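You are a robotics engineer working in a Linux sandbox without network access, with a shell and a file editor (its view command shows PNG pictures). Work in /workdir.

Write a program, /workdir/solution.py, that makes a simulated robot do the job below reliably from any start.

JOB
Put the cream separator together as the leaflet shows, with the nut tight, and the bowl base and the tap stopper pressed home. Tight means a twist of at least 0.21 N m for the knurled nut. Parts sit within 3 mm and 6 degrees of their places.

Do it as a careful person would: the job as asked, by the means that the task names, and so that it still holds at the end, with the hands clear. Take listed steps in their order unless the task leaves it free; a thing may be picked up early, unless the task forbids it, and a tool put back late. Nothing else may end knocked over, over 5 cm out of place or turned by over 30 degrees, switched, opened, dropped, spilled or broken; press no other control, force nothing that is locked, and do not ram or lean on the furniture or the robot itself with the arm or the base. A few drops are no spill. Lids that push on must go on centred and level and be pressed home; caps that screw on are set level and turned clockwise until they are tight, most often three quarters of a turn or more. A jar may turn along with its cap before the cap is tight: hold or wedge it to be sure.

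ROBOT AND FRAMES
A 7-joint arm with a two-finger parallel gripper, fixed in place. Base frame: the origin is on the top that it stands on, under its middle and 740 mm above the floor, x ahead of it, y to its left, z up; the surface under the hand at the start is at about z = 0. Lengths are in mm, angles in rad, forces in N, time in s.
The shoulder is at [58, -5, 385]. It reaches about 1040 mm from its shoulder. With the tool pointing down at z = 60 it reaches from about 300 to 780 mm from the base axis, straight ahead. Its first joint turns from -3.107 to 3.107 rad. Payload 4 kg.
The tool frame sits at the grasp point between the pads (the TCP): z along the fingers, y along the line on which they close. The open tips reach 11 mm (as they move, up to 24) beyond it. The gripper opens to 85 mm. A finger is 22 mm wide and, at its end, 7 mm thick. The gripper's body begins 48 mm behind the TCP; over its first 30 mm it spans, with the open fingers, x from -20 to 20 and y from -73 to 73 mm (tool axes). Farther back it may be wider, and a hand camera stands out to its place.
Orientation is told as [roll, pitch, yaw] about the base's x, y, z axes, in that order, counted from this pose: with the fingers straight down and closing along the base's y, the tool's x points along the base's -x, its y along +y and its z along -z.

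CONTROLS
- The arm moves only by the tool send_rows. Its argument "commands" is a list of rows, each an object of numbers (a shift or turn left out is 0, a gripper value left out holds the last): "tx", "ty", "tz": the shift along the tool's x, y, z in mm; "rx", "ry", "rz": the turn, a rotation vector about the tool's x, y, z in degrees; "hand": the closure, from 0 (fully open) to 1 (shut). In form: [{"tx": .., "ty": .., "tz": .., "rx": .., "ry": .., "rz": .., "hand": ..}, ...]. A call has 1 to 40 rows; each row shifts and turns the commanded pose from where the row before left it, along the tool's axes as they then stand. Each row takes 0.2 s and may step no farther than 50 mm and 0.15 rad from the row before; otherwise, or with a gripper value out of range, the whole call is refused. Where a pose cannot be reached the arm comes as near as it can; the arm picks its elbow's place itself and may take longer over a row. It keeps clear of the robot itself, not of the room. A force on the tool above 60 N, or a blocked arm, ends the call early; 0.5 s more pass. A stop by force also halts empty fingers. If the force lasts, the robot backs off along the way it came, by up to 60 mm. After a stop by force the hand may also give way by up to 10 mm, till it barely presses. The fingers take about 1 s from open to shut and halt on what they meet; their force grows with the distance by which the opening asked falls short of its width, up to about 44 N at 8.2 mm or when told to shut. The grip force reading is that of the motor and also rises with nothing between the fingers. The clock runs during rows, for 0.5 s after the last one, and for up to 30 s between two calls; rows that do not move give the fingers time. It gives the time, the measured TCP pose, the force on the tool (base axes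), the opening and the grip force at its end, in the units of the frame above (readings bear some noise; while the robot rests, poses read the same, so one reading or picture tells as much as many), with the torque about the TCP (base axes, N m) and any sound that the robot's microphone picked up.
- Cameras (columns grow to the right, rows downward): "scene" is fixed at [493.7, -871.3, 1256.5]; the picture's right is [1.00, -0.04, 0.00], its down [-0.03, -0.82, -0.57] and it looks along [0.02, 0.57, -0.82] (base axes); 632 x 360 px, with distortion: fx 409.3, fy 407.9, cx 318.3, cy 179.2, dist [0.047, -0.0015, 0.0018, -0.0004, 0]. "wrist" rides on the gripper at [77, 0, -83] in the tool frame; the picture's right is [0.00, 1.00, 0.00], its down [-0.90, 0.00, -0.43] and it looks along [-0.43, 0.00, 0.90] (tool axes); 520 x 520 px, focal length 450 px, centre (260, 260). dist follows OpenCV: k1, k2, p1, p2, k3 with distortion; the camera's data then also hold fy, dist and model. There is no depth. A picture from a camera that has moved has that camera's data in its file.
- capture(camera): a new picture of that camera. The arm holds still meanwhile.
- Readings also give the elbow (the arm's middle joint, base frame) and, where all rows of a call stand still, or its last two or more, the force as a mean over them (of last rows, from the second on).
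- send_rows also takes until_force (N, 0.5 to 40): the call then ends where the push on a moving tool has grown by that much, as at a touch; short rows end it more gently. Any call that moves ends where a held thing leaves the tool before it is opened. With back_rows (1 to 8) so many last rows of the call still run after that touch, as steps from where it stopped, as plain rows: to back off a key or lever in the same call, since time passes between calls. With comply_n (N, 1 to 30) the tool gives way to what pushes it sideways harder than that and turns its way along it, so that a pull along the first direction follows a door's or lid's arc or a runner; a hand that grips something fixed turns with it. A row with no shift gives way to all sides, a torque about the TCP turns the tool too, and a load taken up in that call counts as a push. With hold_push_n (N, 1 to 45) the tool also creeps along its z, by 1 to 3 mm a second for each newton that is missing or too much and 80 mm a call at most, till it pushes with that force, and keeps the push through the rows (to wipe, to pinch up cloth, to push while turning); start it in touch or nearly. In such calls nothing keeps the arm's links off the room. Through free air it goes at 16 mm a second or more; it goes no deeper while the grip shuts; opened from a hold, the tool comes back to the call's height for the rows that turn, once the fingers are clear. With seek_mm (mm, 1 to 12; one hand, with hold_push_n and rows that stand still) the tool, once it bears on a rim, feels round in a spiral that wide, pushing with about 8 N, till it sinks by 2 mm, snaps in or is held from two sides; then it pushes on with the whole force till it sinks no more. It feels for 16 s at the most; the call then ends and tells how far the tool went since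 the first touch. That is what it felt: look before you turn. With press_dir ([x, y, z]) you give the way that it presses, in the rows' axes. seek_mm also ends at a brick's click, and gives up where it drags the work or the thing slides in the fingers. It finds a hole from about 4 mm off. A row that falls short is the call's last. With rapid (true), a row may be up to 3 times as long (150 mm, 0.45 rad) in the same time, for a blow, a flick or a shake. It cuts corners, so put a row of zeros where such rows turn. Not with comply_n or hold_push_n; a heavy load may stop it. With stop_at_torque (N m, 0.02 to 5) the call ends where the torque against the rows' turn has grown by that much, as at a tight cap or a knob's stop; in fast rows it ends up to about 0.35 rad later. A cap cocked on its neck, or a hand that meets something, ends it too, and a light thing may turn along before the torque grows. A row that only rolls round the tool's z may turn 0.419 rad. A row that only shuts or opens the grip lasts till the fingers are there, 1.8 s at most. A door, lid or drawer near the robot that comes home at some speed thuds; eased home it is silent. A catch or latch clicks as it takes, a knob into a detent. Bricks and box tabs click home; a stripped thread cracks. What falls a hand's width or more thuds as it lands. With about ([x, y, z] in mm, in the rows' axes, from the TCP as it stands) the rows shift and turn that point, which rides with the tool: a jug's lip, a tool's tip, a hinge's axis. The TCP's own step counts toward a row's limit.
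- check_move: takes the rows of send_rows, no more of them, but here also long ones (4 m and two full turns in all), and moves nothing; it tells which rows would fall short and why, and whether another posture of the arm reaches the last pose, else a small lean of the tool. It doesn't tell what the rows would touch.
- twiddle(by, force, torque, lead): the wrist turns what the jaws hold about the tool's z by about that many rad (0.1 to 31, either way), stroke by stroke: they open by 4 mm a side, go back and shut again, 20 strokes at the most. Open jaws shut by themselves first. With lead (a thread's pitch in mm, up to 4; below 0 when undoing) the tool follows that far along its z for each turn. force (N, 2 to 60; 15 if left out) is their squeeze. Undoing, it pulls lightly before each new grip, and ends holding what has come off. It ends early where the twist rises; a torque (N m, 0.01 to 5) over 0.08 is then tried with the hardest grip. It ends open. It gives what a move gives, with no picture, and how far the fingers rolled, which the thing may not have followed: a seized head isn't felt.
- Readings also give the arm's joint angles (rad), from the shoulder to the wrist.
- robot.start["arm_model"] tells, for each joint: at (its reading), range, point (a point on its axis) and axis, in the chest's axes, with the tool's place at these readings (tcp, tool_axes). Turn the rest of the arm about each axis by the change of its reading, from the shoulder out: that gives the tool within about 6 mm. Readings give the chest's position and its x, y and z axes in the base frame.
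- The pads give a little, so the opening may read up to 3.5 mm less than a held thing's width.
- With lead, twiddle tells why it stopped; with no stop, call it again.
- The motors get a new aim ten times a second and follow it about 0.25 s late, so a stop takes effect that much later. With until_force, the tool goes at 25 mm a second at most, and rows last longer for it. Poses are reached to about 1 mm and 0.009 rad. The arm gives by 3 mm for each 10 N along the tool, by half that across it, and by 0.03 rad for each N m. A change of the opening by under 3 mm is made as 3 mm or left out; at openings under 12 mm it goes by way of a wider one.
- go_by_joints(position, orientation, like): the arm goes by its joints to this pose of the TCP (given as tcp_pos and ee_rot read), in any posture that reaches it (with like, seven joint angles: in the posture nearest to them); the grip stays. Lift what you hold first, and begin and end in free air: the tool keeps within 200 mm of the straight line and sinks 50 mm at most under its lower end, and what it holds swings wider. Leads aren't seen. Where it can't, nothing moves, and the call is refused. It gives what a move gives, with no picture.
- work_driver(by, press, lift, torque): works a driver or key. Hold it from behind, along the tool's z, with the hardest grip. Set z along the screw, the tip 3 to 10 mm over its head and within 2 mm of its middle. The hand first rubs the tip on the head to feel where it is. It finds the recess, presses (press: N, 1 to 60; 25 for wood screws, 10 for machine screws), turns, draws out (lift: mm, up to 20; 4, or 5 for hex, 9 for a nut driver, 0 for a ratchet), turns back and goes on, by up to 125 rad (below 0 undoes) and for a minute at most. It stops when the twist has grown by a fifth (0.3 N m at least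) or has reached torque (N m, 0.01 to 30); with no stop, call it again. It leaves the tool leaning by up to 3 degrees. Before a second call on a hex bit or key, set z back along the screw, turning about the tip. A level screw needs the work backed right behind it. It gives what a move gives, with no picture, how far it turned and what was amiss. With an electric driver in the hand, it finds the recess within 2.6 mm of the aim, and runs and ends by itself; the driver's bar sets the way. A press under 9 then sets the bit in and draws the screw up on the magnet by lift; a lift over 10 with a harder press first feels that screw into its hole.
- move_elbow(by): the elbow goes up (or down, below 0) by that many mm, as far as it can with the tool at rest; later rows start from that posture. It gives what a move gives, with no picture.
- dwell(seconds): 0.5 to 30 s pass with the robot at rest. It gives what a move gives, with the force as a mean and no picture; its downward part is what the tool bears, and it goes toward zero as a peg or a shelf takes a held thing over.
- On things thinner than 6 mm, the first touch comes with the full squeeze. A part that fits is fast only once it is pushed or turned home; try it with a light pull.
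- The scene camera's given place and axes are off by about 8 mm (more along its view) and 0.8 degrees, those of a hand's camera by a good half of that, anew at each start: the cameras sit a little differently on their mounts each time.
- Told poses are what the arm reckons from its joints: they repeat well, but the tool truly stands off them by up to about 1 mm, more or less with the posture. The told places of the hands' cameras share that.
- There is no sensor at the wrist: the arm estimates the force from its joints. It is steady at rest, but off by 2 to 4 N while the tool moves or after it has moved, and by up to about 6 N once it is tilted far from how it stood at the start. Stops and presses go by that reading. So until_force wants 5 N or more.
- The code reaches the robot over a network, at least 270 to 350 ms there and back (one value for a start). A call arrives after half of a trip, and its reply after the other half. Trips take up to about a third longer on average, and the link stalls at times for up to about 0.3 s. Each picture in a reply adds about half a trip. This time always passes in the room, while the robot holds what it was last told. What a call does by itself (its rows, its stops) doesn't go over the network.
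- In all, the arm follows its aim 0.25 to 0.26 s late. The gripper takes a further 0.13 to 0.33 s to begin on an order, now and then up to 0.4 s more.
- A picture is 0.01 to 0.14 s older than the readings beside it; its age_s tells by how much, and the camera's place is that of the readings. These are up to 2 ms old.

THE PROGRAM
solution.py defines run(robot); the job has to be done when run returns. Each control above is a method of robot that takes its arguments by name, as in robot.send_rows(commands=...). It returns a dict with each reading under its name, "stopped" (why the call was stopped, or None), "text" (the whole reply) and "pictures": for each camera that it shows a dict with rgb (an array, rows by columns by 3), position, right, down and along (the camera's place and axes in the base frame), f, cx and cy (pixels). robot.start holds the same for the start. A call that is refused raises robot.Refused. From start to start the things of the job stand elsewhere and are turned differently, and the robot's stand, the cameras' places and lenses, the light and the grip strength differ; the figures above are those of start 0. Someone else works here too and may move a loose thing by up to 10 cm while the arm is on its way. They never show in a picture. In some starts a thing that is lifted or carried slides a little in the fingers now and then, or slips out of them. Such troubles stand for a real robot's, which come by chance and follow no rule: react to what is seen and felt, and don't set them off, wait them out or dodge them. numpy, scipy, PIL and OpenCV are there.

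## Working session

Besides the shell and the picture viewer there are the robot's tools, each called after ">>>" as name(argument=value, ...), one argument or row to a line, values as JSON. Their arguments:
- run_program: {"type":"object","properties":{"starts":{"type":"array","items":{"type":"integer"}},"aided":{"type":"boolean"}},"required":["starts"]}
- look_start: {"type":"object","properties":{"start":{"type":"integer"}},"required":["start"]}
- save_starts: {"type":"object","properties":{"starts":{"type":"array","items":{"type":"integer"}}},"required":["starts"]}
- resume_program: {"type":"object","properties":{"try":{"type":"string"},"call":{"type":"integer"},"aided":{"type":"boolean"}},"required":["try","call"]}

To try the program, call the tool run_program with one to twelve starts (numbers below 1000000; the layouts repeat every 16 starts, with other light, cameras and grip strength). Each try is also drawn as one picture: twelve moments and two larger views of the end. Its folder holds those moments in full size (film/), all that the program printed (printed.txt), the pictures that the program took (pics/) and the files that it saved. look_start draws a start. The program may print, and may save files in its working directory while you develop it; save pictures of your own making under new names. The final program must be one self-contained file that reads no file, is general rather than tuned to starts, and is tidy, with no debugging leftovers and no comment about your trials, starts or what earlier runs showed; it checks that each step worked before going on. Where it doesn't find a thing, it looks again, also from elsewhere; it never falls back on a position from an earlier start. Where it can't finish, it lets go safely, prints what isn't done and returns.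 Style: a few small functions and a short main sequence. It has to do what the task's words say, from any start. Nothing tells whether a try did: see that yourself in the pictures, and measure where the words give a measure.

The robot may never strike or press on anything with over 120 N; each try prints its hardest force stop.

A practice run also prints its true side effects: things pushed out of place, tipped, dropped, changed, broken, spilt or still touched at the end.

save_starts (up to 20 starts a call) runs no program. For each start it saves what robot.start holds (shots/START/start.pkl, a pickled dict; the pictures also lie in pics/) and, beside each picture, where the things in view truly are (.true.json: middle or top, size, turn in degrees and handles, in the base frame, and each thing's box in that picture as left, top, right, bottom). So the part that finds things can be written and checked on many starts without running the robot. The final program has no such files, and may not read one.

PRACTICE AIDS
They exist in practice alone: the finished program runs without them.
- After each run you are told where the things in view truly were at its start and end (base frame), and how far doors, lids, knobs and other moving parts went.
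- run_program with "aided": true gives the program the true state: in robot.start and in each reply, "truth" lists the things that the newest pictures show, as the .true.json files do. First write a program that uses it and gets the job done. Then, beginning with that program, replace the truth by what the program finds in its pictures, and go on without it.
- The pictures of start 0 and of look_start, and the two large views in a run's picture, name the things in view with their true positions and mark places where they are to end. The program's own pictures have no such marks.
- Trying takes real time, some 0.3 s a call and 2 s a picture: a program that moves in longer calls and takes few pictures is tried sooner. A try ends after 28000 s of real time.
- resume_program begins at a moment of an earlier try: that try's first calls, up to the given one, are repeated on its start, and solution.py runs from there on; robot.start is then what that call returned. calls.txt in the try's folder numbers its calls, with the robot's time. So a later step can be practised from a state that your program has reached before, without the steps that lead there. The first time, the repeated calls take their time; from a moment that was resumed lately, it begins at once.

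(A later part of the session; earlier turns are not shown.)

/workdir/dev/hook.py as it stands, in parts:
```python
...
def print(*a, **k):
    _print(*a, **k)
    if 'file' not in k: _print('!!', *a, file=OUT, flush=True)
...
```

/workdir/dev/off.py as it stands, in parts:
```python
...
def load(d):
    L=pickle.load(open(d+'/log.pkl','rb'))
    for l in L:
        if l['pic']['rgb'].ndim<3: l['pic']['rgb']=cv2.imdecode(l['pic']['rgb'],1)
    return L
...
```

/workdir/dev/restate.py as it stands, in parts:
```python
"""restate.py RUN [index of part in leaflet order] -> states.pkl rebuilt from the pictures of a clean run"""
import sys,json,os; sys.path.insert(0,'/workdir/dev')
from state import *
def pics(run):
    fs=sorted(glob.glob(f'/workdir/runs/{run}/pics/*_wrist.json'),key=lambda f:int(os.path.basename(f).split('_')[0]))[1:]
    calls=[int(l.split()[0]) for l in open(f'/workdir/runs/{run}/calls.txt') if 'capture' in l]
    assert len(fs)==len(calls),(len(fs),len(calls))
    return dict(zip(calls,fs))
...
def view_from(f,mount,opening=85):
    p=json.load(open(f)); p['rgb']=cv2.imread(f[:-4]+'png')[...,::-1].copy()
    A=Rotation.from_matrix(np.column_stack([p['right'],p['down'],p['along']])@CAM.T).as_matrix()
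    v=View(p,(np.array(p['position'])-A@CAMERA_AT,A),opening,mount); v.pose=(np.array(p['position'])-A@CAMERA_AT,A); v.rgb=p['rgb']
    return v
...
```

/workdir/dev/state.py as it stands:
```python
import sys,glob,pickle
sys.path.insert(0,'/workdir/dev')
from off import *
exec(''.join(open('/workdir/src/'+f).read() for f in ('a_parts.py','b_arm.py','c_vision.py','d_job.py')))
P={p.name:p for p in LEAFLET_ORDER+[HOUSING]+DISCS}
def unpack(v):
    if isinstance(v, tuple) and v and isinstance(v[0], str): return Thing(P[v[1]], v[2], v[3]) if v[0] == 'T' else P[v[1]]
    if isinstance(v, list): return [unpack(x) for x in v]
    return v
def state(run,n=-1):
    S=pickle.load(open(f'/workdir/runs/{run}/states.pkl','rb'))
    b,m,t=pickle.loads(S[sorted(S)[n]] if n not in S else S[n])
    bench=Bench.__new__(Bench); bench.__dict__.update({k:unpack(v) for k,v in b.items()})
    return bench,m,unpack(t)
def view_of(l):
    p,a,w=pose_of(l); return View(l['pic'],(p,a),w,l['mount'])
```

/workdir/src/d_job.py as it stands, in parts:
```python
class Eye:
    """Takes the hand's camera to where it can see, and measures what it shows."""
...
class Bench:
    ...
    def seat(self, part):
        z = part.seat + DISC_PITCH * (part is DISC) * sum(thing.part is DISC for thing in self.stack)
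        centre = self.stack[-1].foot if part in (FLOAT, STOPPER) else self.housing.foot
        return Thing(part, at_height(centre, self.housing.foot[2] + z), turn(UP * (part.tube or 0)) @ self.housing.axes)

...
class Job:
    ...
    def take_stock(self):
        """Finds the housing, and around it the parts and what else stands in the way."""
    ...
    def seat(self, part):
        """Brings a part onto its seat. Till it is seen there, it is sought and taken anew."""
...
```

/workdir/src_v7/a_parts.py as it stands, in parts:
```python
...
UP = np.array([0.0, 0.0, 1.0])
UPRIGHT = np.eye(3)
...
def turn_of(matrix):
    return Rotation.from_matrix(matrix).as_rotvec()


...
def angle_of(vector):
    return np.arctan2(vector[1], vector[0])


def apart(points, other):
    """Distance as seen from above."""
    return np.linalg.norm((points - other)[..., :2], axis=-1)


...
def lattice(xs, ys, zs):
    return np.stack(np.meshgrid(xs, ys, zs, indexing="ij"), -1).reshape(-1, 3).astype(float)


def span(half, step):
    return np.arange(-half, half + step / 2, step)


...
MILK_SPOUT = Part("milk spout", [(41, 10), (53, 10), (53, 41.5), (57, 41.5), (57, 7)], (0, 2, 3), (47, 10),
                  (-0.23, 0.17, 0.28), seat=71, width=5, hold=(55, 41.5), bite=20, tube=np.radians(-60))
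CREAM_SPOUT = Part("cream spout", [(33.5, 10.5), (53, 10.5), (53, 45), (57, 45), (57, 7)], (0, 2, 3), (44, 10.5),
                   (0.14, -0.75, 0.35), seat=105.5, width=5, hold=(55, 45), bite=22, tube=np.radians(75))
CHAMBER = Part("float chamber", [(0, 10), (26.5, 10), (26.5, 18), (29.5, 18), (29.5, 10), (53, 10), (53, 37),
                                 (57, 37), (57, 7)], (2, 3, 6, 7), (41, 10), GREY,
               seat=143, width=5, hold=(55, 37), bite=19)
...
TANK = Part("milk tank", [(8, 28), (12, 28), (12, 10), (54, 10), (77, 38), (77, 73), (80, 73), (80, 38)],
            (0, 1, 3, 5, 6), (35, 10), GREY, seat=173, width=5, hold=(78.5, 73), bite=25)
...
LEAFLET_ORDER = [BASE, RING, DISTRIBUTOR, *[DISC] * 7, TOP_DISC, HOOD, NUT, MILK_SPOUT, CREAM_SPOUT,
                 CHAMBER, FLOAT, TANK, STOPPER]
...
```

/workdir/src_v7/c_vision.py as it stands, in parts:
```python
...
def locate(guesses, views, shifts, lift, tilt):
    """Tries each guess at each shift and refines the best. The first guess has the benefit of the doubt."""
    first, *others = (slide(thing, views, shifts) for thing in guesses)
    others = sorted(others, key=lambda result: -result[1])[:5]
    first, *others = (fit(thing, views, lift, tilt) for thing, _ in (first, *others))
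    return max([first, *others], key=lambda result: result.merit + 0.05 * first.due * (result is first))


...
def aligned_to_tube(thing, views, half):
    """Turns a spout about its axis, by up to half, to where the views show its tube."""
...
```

View /workdir/tmp/s.png

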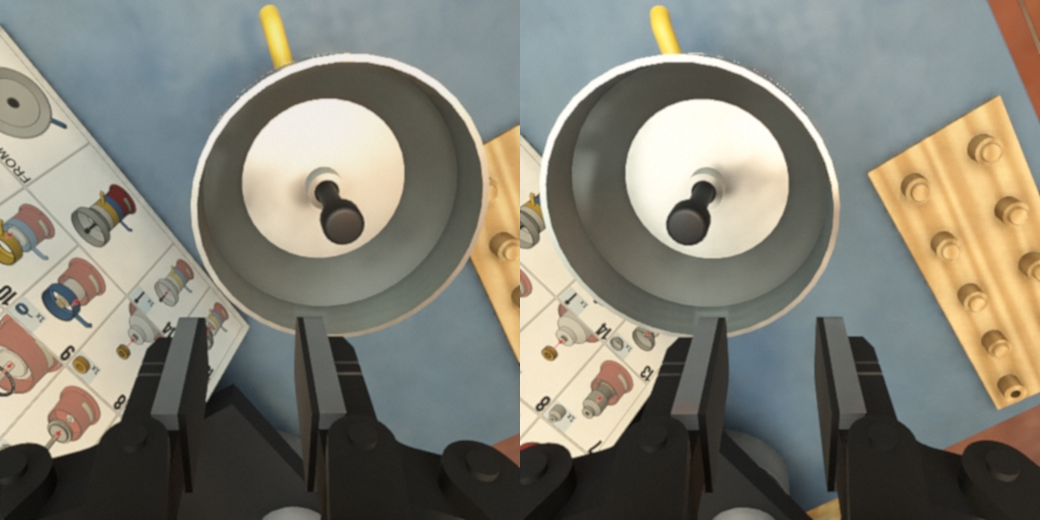

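>>> run_program(
  starts=[107,108,109,110,111,112,113,114,115,116],
  aided=false,
)

```text
start 107: the program ran to its end; ended at 1197 s after 571 calls; force stops 0; side effects: none; picture: runs/065_start107/film.png
truly, at the start (base frame, mm): sealing ring middle [358.0, -406.0, 20.0], turned 47.0 degrees; milk distributor middle [458.0, -44.0, 28.0], turned 104.0 degrees; bowl disc middle [415.0, -353.0, 27.0], turned 47.0 degrees; bowl disc middle [468.0, -297.0, 27.0], turned 47.0 degrees; bowl disc middle [522.0, -240.0, 27.0], turned 47.0 degrees; bowl disc middle [576.0, -183.0, 27.0], turned 47.0 degrees; bowl disc middle [360.0, -301.0, 27.0], turned 47.0 degrees; bowl disc middle [413.0, -244.0, 27.0], turned 47.0 degrees; bowl disc middle [467.0, -188.0, 27.0], turned 47.0 degrees; top disc middle [520.0, -131.0, 31.0], turned 47.0 degrees; bowl hood middle [802.0, 95.0, 34.0], turned 40.0 degrees; milk spout middle [661.0, 156.0, 21.0], turned -50.0 degrees; cream spout middle [782.0, 325.0, 23.0], turned -128.0 degrees; float chamber middle [333.0, -2.0, 19.0], turned -42.0 degrees; float middle [890.0, 224.0, 12.0], turned -102.0 degrees; milk tank middle [207.0, -173.0, 37.0], turned 47.0 degrees
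truly, at the end (base frame, mm): milk spout middle [505.0, 18.0, 92.0], turned 166.0 degrees; cream spout middle [540.0, 58.0, 128.0], turned -64.0 degrees; float chamber middle [513.0, 47.0, 162.0], turned 47.0 degrees; milk tank middle [513.0, 47.0, 210.0], turned 35.0 degrees; tap stopper middle [513.0, 47.0, 223.0], turned -107.0 degrees; cream separator leaflet middle [265.0, 229.0, 133.0], turned 46.0 degrees
float chamber: the fingers missed it

start 108: the program ran to its end; ended at 1066 s after 519 calls; force stops 0; side effects: none; picture: runs/065_start108/film.png
truly, at the start (base frame, mm): sealing ring middle [319.0, -391.0, 20.0], turned 43.0 degrees; milk distributor middle [558.0, -57.0, 28.0], turned -58.0 degrees; bowl disc middle [380.0, -342.0, 27.0], turned 43.0 degrees; bowl disc middle [437.0, -290.0, 27.0], turned 43.0 degrees; bowl disc middle [495.0, -237.0, 27.0], turned 43.0 degrees; bowl disc middle [552.0, -184.0, 27.0], turned 43.0 degrees; bowl disc middle [328.0, -286.0, 27.0], turned 43.0 degrees; bowl disc middle [386.0, -234.0, 27.0], turned 43.0 degrees; bowl disc middle [443.0, -181.0, 27.0], turned 43.0 degrees; top disc middle [501.0, -128.0, 31.0], turned 43.0 degrees; bowl hood middle [759.0, 83.0, 34.0], turned 36.0 degrees; milk spout middle [600.0, 198.0, 21.0], turned -139.0 degrees; cream spout middle [790.0, 333.0, 23.0], turned 33.0 degrees; float chamber middle [382.0, 12.0, 19.0], turned -141.0 degrees; float middle [875.0, 180.0, 12.0], turned 108.0 degrees; milk tank middle [247.0, -157.0, 37.0], turned 43.0 degrees
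truly, at the end (base frame, mm): milk spout middle [504.0, 18.0, 92.0], turned 163.0 degrees; cream spout middle [538.0, 61.0, 128.0], turned -60.0 degrees; float chamber middle [513.0, 47.0, 162.0], turned -125.0 degrees; milk tank middle [513.0, 48.0, 210.0], turned 136.0 degrees; tap stopper middle [513.0, 48.0, 223.0], turned -90.0 degrees; cream separator leaflet middle [319.0, 243.0, 133.0], turned 42.0 degrees

start 109: the program ran to its end; ended at 1424 s after 692 calls; force stops 0; side effects: none; picture: runs/065_start109/film.png
truly, at the start (base frame, mm): sealing ring middle [311.0, -415.0, 20.0], turned 47.0 degrees; milk distributor middle [601.0, -9.0, 28.0], turned 39.0 degrees; bowl disc middle [368.0, -362.0, 27.0], turned 47.0 degrees; bowl disc middle [422.0, -305.0, 27.0], turned 47.0 degrees; bowl disc middle [475.0, -248.0, 27.0], turned 47.0 degrees; bowl disc middle [529.0, -191.0, 27.0], turned 47.0 degrees; bowl disc middle [313.0, -310.0, 27.0], turned 47.0 degrees; bowl disc middle [366.0, -253.0, 27.0], turned 47.0 degrees; bowl disc middle [420.0, -196.0, 27.0], turned 47.0 degrees; top disc middle [473.0, -139.0, 31.0], turned 47.0 degrees; bowl hood middle [818.0, 141.0, 34.0], turned -44.0 degrees; milk spout middle [565.0, 189.0, 21.0], turned 31.0 degrees; cream spout middle [716.0, 369.0, 23.0], turned -136.0 degrees; float chamber middle [389.0, 32.0, 19.0], turned -113.0 degrees; float middle [915.0, 185.0, 12.0], turned -72.0 degrees; milk tank middle [243.0, -153.0, 37.0], turned 63.0 degrees
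truly, at the end (base frame, mm): milk spout middle [506.0, 18.0, 92.0], turned 168.0 degrees; cream spout middle [537.0, 64.0, 128.0], turned -58.0 degrees; float chamber middle [512.0, 48.0, 162.0], turned -82.0 degrees; milk tank middle [512.0, 46.0, 210.0], turned 165.0 degrees; tap stopper middle [512.0, 46.0, 223.0], turned -102.0 degrees; cream separator leaflet middle [277.0, 218.0, 133.0], turned 42.0 degrees
sealing ring: it slipped out of the fingers
milk distributor: it slipped out of the fingers

start 110: the program ran to its end; ended at 1180 s after 568 calls; force stops 0; side effects: none; picture: runs/065_start110/film.png
truly, at the start (base frame, mm): sealing ring middle [274.0, -448.0, 20.0], turned 45.0 degrees; milk distributor middle [593.0, -115.0, 28.0], turned 154.0 degrees; bowl disc middle [333.0, -396.0, 27.0], turned 45.0 degrees; bowl disc middle [388.0, -340.0, 27.0], turned 45.0 degrees; bowl disc middle [443.0, -285.0, 27.0], turned 45.0 degrees; bowl disc middle [498.0, -230.0, 27.0], turned 45.0 degrees; bowl disc middle [279.0, -342.0, 27.0], turned 45.0 degrees; bowl disc middle [334.0, -287.0, 27.0], turned 45.0 degrees; bowl disc middle [389.0, -231.0, 27.0], turned 45.0 degrees; top disc middle [444.0, -176.0, 31.0], turned 45.0 degrees; bowl hood middle [764.0, 72.0, 34.0], turned 49.0 degrees; milk spout middle [595.0, 137.0, 21.0], turned -122.0 degrees; cream spout middle [772.0, 307.0, 23.0], turned 144.0 degrees; float chamber middle [338.0, -106.0, 19.0], turned 45.0 degrees; float middle [900.0, 152.0, 12.0], turned -56.0 degrees; milk tank middle [157.0, -213.0, 37.0], turned 46.0 degrees
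truly, at the end (base frame, mm): milk spout middle [470.0, -17.0, 92.0], turned 165.0 degrees; cream spout middle [503.0, 25.0, 128.0], turned -60.0 degrees; float chamber middle [478.0, 10.0, 162.0], turned 59.0 degrees; milk tank middle [478.0, 11.0, 210.0], turned -176.0 degrees; tap stopper middle [478.0, 11.0, 223.0], turned -87.0 degrees; cream separator leaflet middle [347.0, 284.0, 133.0], turned 52.0 degrees

start 111: the program ran to its end; ended at 1228 s after 588 calls; force stops 0; side effects: none; picture: runs/065_start111/film.png
truly, at the start (base frame, mm): sealing ring middle [335.0, -394.0, 20.0], turned 47.0 degrees; milk distributor middle [622.0, -69.0, 28.0], turned -124.0 degrees; bowl disc middle [393.0, -341.0, 27.0], turned 47.0 degrees; bowl disc middle [446.0, -284.0, 27.0], turned 47.0 degrees; bowl disc middle [500.0, -227.0, 27.0], turned 47.0 degrees; bowl disc middle [553.0, -170.0, 27.0], turned 47.0 degrees; bowl disc middle [337.0, -288.0, 27.0], turned 47.0 degrees; bowl disc middle [391.0, -232.0, 27.0], turned 47.0 degrees; bowl disc middle [444.0, -175.0, 27.0], turned 47.0 degrees; top disc middle [498.0, -118.0, 31.0], turned 47.0 degrees; bowl hood middle [840.0, 145.0, 34.0], turned 45.0 degrees; milk spout middle [557.0, 176.0, 21.0], turned 135.0 degrees; cream spout middle [707.0, 366.0, 23.0], turned 154.0 degrees; float chamber middle [383.0, 65.0, 19.0], turned -127.0 degrees; float middle [901.0, 215.0, 12.0], turned 131.0 degrees; milk tank middle [245.0, -109.0, 37.0], turned 51.0 degrees
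truly, at the end (base frame, mm): milk spout middle [506.0, 17.0, 92.0], turned 166.0 degrees; cream spout middle [538.0, 60.0, 128.0], turned -60.0 degrees; float chamber middle [513.0, 47.0, 162.0], turned -127.0 degrees; milk tank middle [513.0, 46.0, 210.0], turned 55.0 degrees; tap stopper middle [513.0, 46.0, 223.0], turned 101.0 degrees; cream separator leaflet middle [282.0, 229.0, 133.0], turned 46.0 degrees

start 112: the program ran to its end; ended at 1079 s after 536 calls; force stops 0; side effects: none; picture: runs/065_start112/film.png
truly, at the start (base frame, mm): sealing ring middle [333.0, -416.0, 20.0], turned 48.0 degrees; milk distributor middle [424.0, 105.0, 28.0], turned 39.0 degrees; bowl disc middle [389.0, -361.0, 27.0], turned 48.0 degrees; bowl disc middle [441.0, -303.0, 27.0], turned 48.0 degrees; bowl disc middle [493.0, -245.0, 27.0], turned 48.0 degrees; bowl disc middle [546.0, -187.0, 27.0], turned 48.0 degrees; bowl disc middle [333.0, -311.0, 27.0], turned 48.0 degrees; bowl disc middle [385.0, -253.0, 27.0], turned 48.0 degrees; bowl disc middle [437.0, -195.0, 27.0], turned 48.0 degrees; top disc middle [489.0, -137.0, 31.0], turned 48.0 degrees; bowl hood middle [584.0, -52.0, 34.0], turned 51.0 degrees; milk spout middle [567.0, 176.0, 21.0], turned -72.0 degrees; cream spout middle [765.0, 391.0, 23.0], turned 140.0 degrees; float chamber middle [381.0, -66.0, 19.0], turned 47.0 degrees; float middle [901.0, 200.0, 12.0], turned 141.0 degrees; milk tank middle [244.0, -152.0, 37.0], turned 47.0 degrees
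truly, at the end (base frame, mm): milk spout middle [504.0, 18.0, 92.0], turned 163.0 degrees; cream spout middle [537.0, 62.0, 128.0], turned -57.0 degrees; float chamber middle [514.0, 46.0, 162.0], turned 60.0 degrees; milk tank middle [514.0, 46.0, 210.0], turned 152.0 degrees; tap stopper middle [514.0, 46.0, 223.0], turned -103.0 degrees; cream separator leaflet middle [290.0, 208.0, 133.0], turned 45.0 degrees

start 113: the program ran to its end; ended at 1048 s after 524 calls; force stops 0; side effects: none; picture: runs/065_start113/film.png
truly, at the start (base frame, mm): sealing ring middle [314.0, -421.0, 20.0], turned 44.0 degrees; milk distributor middle [597.0, -61.0, 28.0], turned -9.0 degrees; bowl disc middle [373.0, -370.0, 27.0], turned 44.0 degrees; bowl disc middle [429.0, -316.0, 27.0], turned 44.0 degrees; bowl disc middle [485.0, -261.0, 27.0], turned 44.0 degrees; bowl disc middle [541.0, -207.0, 27.0], turned 44.0 degrees; bowl disc middle [320.0, -316.0, 27.0], turned 44.0 degrees; bowl disc middle [376.0, -262.0, 27.0], turned 44.0 degrees; bowl disc middle [432.0, -207.0, 27.0], turned 44.0 degrees; top disc middle [487.0, -152.0, 31.0], turned 44.0 degrees; bowl hood middle [883.0, 219.0, 34.0], turned 134.0 degrees; milk spout middle [649.0, 167.0, 21.0], turned 75.0 degrees; cream spout middle [754.0, 363.0, 23.0], turned -68.0 degrees; float chamber middle [372.0, -5.0, 19.0], turned 145.0 degrees; float middle [856.0, 112.0, 12.0], turned -52.0 degrees; milk tank middle [259.0, -162.0, 37.0], turned 51.0 degrees
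truly, at the end (base frame, mm): milk spout middle [506.0, 18.0, 92.0], turned 167.0 degrees; cream spout middle [538.0, 60.0, 128.0], turned -60.0 degrees; float chamber middle [513.0, 46.0, 162.0], turned 145.0 degrees; milk tank middle [514.0, 47.0, 210.0], turned 138.0 degrees; tap stopper middle [514.0, 47.0, 223.0], turned -89.0 degrees; cream separator leaflet middle [315.0, 257.0, 133.0], turned 51.0 degrees

start 114: the program ran to its end; ended at 1031 s after 525 calls; force stops 0; side effects: none; picture: runs/065_start114/film.png
truly, at the start (base frame, mm): sealing ring middle [517.0, -71.0, 20.0], turned 87.0 degrees; milk distributor middle [448.0, 342.0, 28.0], turned 97.0 degrees; bowl disc middle [525.0, 7.0, 27.0], turned 87.0 degrees; bowl disc middle [529.0, 85.0, 27.0], turned 87.0 degrees; bowl disc middle [532.0, 163.0, 27.0], turned 87.0 degrees; bowl disc middle [536.0, 241.0, 27.0], turned 87.0 degrees; bowl disc middle [449.0, 10.0, 27.0], turned 87.0 degrees; bowl disc middle [453.0, 88.0, 27.0], turned 87.0 degrees; bowl disc middle [456.0, 166.0, 27.0], turned 87.0 degrees; top disc middle [460.0, 244.0, 31.0], turned 87.0 degrees; bowl hood middle [511.0, 667.0, 34.0], turned 120.0 degrees; milk spout middle [307.0, 553.0, 21.0], turned -97.0 degrees; cream spout middle [298.0, 810.0, 23.0], turned -139.0 degrees; float chamber middle [294.0, 237.0, 19.0], turned 157.0 degrees; float middle [498.0, 775.0, 12.0], turned -26.0 degrees; milk tank middle [279.0, 47.0, 37.0], turned 87.0 degrees
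truly, at the end (base frame, mm): milk spout middle [344.0, 369.0, 92.0], turned -151.0 degrees; cream spout middle [337.0, 423.0, 128.0], turned -14.0 degrees; float chamber middle [330.0, 395.0, 162.0], turned 159.0 degrees; milk tank middle [331.0, 396.0, 210.0], turned -156.0 degrees; tap stopper middle [331.0, 396.0, 223.0], turned 169.0 degrees; draining board middle [490.0, 85.0, 18.0], turned 87.0 degrees

start 115: the program ran to its end; ended at 1081 s after 530 calls; force stops 0; side effects: none; picture: runs/065_start115/film.png
truly, at the start (base frame, mm): sealing ring middle [325.0, -383.0, 20.0], turned 42.0 degrees; milk distributor middle [627.0, -78.0, 28.0], turned 124.0 degrees; bowl disc middle [386.0, -335.0, 27.0], turned 42.0 degrees; bowl disc middle [445.0, -283.0, 27.0], turned 42.0 degrees; bowl disc middle [503.0, -231.0, 27.0], turned 42.0 degrees; bowl disc middle [561.0, -179.0, 27.0], turned 42.0 degrees; bowl disc middle [336.0, -278.0, 27.0], turned 42.0 degrees; bowl disc middle [394.0, -226.0, 27.0], turned 42.0 degrees; bowl disc middle [452.0, -174.0, 27.0], turned 42.0 degrees; top disc middle [510.0, -122.0, 31.0], turned 42.0 degrees; bowl hood middle [817.0, 48.0, 34.0], turned 31.0 degrees; milk spout middle [633.0, 190.0, 21.0], turned -115.0 degrees; cream spout middle [740.0, 373.0, 23.0], turned -21.0 degrees; float chamber middle [388.0, 19.0, 19.0], turned -68.0 degrees; float middle [872.0, 185.0, 12.0], turned -84.0 degrees; milk tank middle [216.0, -112.0, 37.0], turned 54.0 degrees
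truly, at the end (base frame, mm): milk spout middle [505.0, 18.0, 92.0], turned 164.0 degrees; cream spout middle [539.0, 61.0, 128.0], turned -60.0 degrees; float chamber middle [514.0, 46.0, 162.0], turned -54.0 degrees; milk tank middle [513.0, 47.0, 210.0], turned 84.0 degrees; tap stopper middle [513.0, 47.0, 223.0], turned -104.0 degrees; cream separator leaflet middle [331.0, 259.0, 133.0], turned 42.0 degrees

start 116: the program ran to its end; ended at 1091 s after 544 calls; force stops 0; side effects: none; picture: runs/065_start116/film.png
truly, at the start (base frame, mm): sealing ring middle [332.0, -411.0, 20.0], turned 45.0 degrees; milk distributor middle [656.0, -102.0, 28.0], turned -98.0 degrees; bowl disc middle [390.0, -360.0, 27.0], turned 45.0 degrees; bowl disc middle [446.0, -305.0, 27.0], turned 45.0 degrees; bowl disc middle [501.0, -250.0, 27.0], turned 45.0 degrees; bowl disc middle [557.0, -196.0, 27.0], turned 45.0 degrees; bowl disc middle [337.0, -306.0, 27.0], turned 45.0 degrees; bowl disc middle [392.0, -251.0, 27.0], turned 45.0 degrees; bowl disc middle [448.0, -196.0, 27.0], turned 45.0 degrees; top disc middle [503.0, -142.0, 31.0], turned 45.0 degrees; bowl hood middle [838.0, 105.0, 34.0], turned 42.0 degrees; milk spout middle [604.0, 160.0, 21.0], turned 58.0 degrees; cream spout middle [728.0, 272.0, 23.0], turned 45.0 degrees; float chamber middle [407.0, -29.0, 19.0], turned 35.0 degrees; float middle [903.0, 207.0, 12.0], turned 51.0 degrees; milk tank middle [262.0, -172.0, 37.0], turned 50.0 degrees
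truly, at the end (base frame, mm): milk spout middle [504.0, 18.0, 92.0], turned 164.0 degrees; cream spout middle [538.0, 60.0, 128.0], turned -60.0 degrees; float chamber middle [514.0, 47.0, 162.0], turned 49.0 degrees; milk tank middle [514.0, 47.0, 210.0], turned 125.0 degrees; tap stopper middle [514.0, 47.0, 223.0], turned 100.0 degrees; cream separator leaflet middle [291.0, 218.0, 133.0], turned 47.0 degrees
```

```bash
cd /workdir; cat > tmp/e.py <<'E'
import sys; sys.path.insert(0,'/workdir/dev')
from restate import *
np.set_printoptions(precision=1,suppress=True)
run=sys.argv[1]; Pc=pics(run); F=list(Pc.values()); C=list(Pc); it=iter(F)
class A:
    is_wound=False; aim=(0*UP,UPRIGHT); load=None; opening=85
    def __getattr__(s,k): return lambda *a,**k: True
job=Job.__new__(Job); job.arm=A(); job.eye=Eye(None,job.arm); job.todo=list(LEAFLET_ORDER)
job.eye.look=lambda: view_from(next(it),job.eye.mount)
job.take_stock(); b=job.bench; print(run,'housing',b.housing.foot,np.degrees(angle_of(b.housing.axes[:,0])))
for i in range(len(F)-62,len(F)-1):
    if C[i+1]-C[i]!=2: continue
    V=[view_from(f,job.eye.mount,15) for f in F[i:i+2]]
    if apart(V[0].pose[0],b.housing.foot)>130 or V[0].pose[0][2]>400: continue
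    out=''
    for part in (MILK_SPOUT,CREAM_SPOUT,CHAMBER,TANK):
        s=b.seat(part); r=locate([s],V,lattice(span(5,1),span(5,1),[0]),0.5,0.005)
        if r.quality>0.55:
            t=aligned_to_tube(r.thing,V,0.4); out+=f" | {part.name} {(t.foot-s.foot)} yaw {np.degrees(turn_of(t.axes@s.axes.T)[2]):.1f} q{r.quality:.2f}"
    if out: print(C[i],out,flush=True)
E
python3 tmp/e.py 065_start107 > tmp/o1.txt 2>&1 & python3 tmp/e.py 065_start109 > tmp/o2.txt 2>&1; wait; cat tmp/o1.txt tmp/o2.txt; ls shots | head -3; python3 - <<'E'
import json,glob
f=sorted(glob.glob('/workdir/shots/0/pics/*scene*.true.json'))[0]
d=json.load(open(f)); d=d if isinstance(d,list) else d.get('things',d)
for x in d:
    if 'spout' in str(x.get('name')) or 'hous' in str(x.get('name')): print(x)
E
```

```text
065_start107 housing [513.   45.8  -0.2] -45.00000000000002
399  | milk spout [-0.3 -0.7 -0.1] yaw 0.0 q0.79
421  | cream spout [ 0.5 -0.7  0. ] yaw -4.6 q0.92
436  | cream spout [ 0.6 -0.8  0.1] yaw -4.6 q0.95
441  | cream spout [ 0.6 -0.9 -0.3] yaw -5.2 q0.92
478  | float chamber [0.2 0.6 0. ] yaw 0.0 q0.81
500  | float chamber [0.  0.6 0.3] yaw -0.0 q0.67
521  | milk tank [0.5 0.5 0.1] yaw -0.0 q0.94
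554  | milk tank [0.9 0.7 0.4] yaw -0.0 q0.81
565  | milk tank [0.9 0.7 0.3] yaw -0.0 q0.86
065_start109 housing [512.2  45.9  -0.3] -45.00000000000002
479  | milk spout [-0.3  0.8 -0.2] yaw 2.9 q0.80
501  | cream spout [ 1.3  0.2 -0.4] yaw 0.0 q0.94
521  | float chamber [-0.5  1.1  0.5] yaw -0.0 q0.80
543  | float chamber [-1.   1.9  0.5] yaw -0.0 q0.67
562  | float chamber [-0.7  2.1  0.4] yaw -0.0 q0.69
584  | milk tank [0.4 1.9 0.5] yaw -0.0 q0.92
615  | milk tank [0.3 1.8 0.5] yaw -0.0 q0.87
617  | milk tank [0.2 1.8 0.4] yaw -0.0 q0.89
619  | milk tank [0.2 1.8 0.3] yaw -0.0 q0.90
662  | milk tank [0.  2.1 0.2] yaw 0.0 q0.84
675  | milk tank [0.4 1.9 0.5] yaw -0.0 q0.82
686  | milk tank [-0.3 -0.1  0.5] yaw -0.0 q0.88
0
1
10
{'name': 'milk spout', 'centre': [567.0, 176.0, 21.0], 'size': [114.0, 172.0, 41.0], 'yaw': -72.0, 'tilt': 0, 'foot_top_z': [0.0, 42.0], 'box': [309, 128, 351, 153]}
{'name': 'cream spout', 'centre': [765.0, 391.0, 23.0], 'size': [114.0, 172.0, 45.0], 'yaw': 140.0, 'tilt': 0, 'foot_top_z': [0.0, 45.0], 'box': [362, 82, 393, 113]}
```

```bash
cd /workdir && wc -l solution.py && cmp solution.py tmp/final_v7.py && echo same && python3 -c "import ast;ast.parse(open('solution.py').read());print('parses')" && grep -n -E "open\(|truth|pickle|imwrite|np\.load|np\.save" solution.py | head
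```

```text
1449 solution.py
same
parses
```

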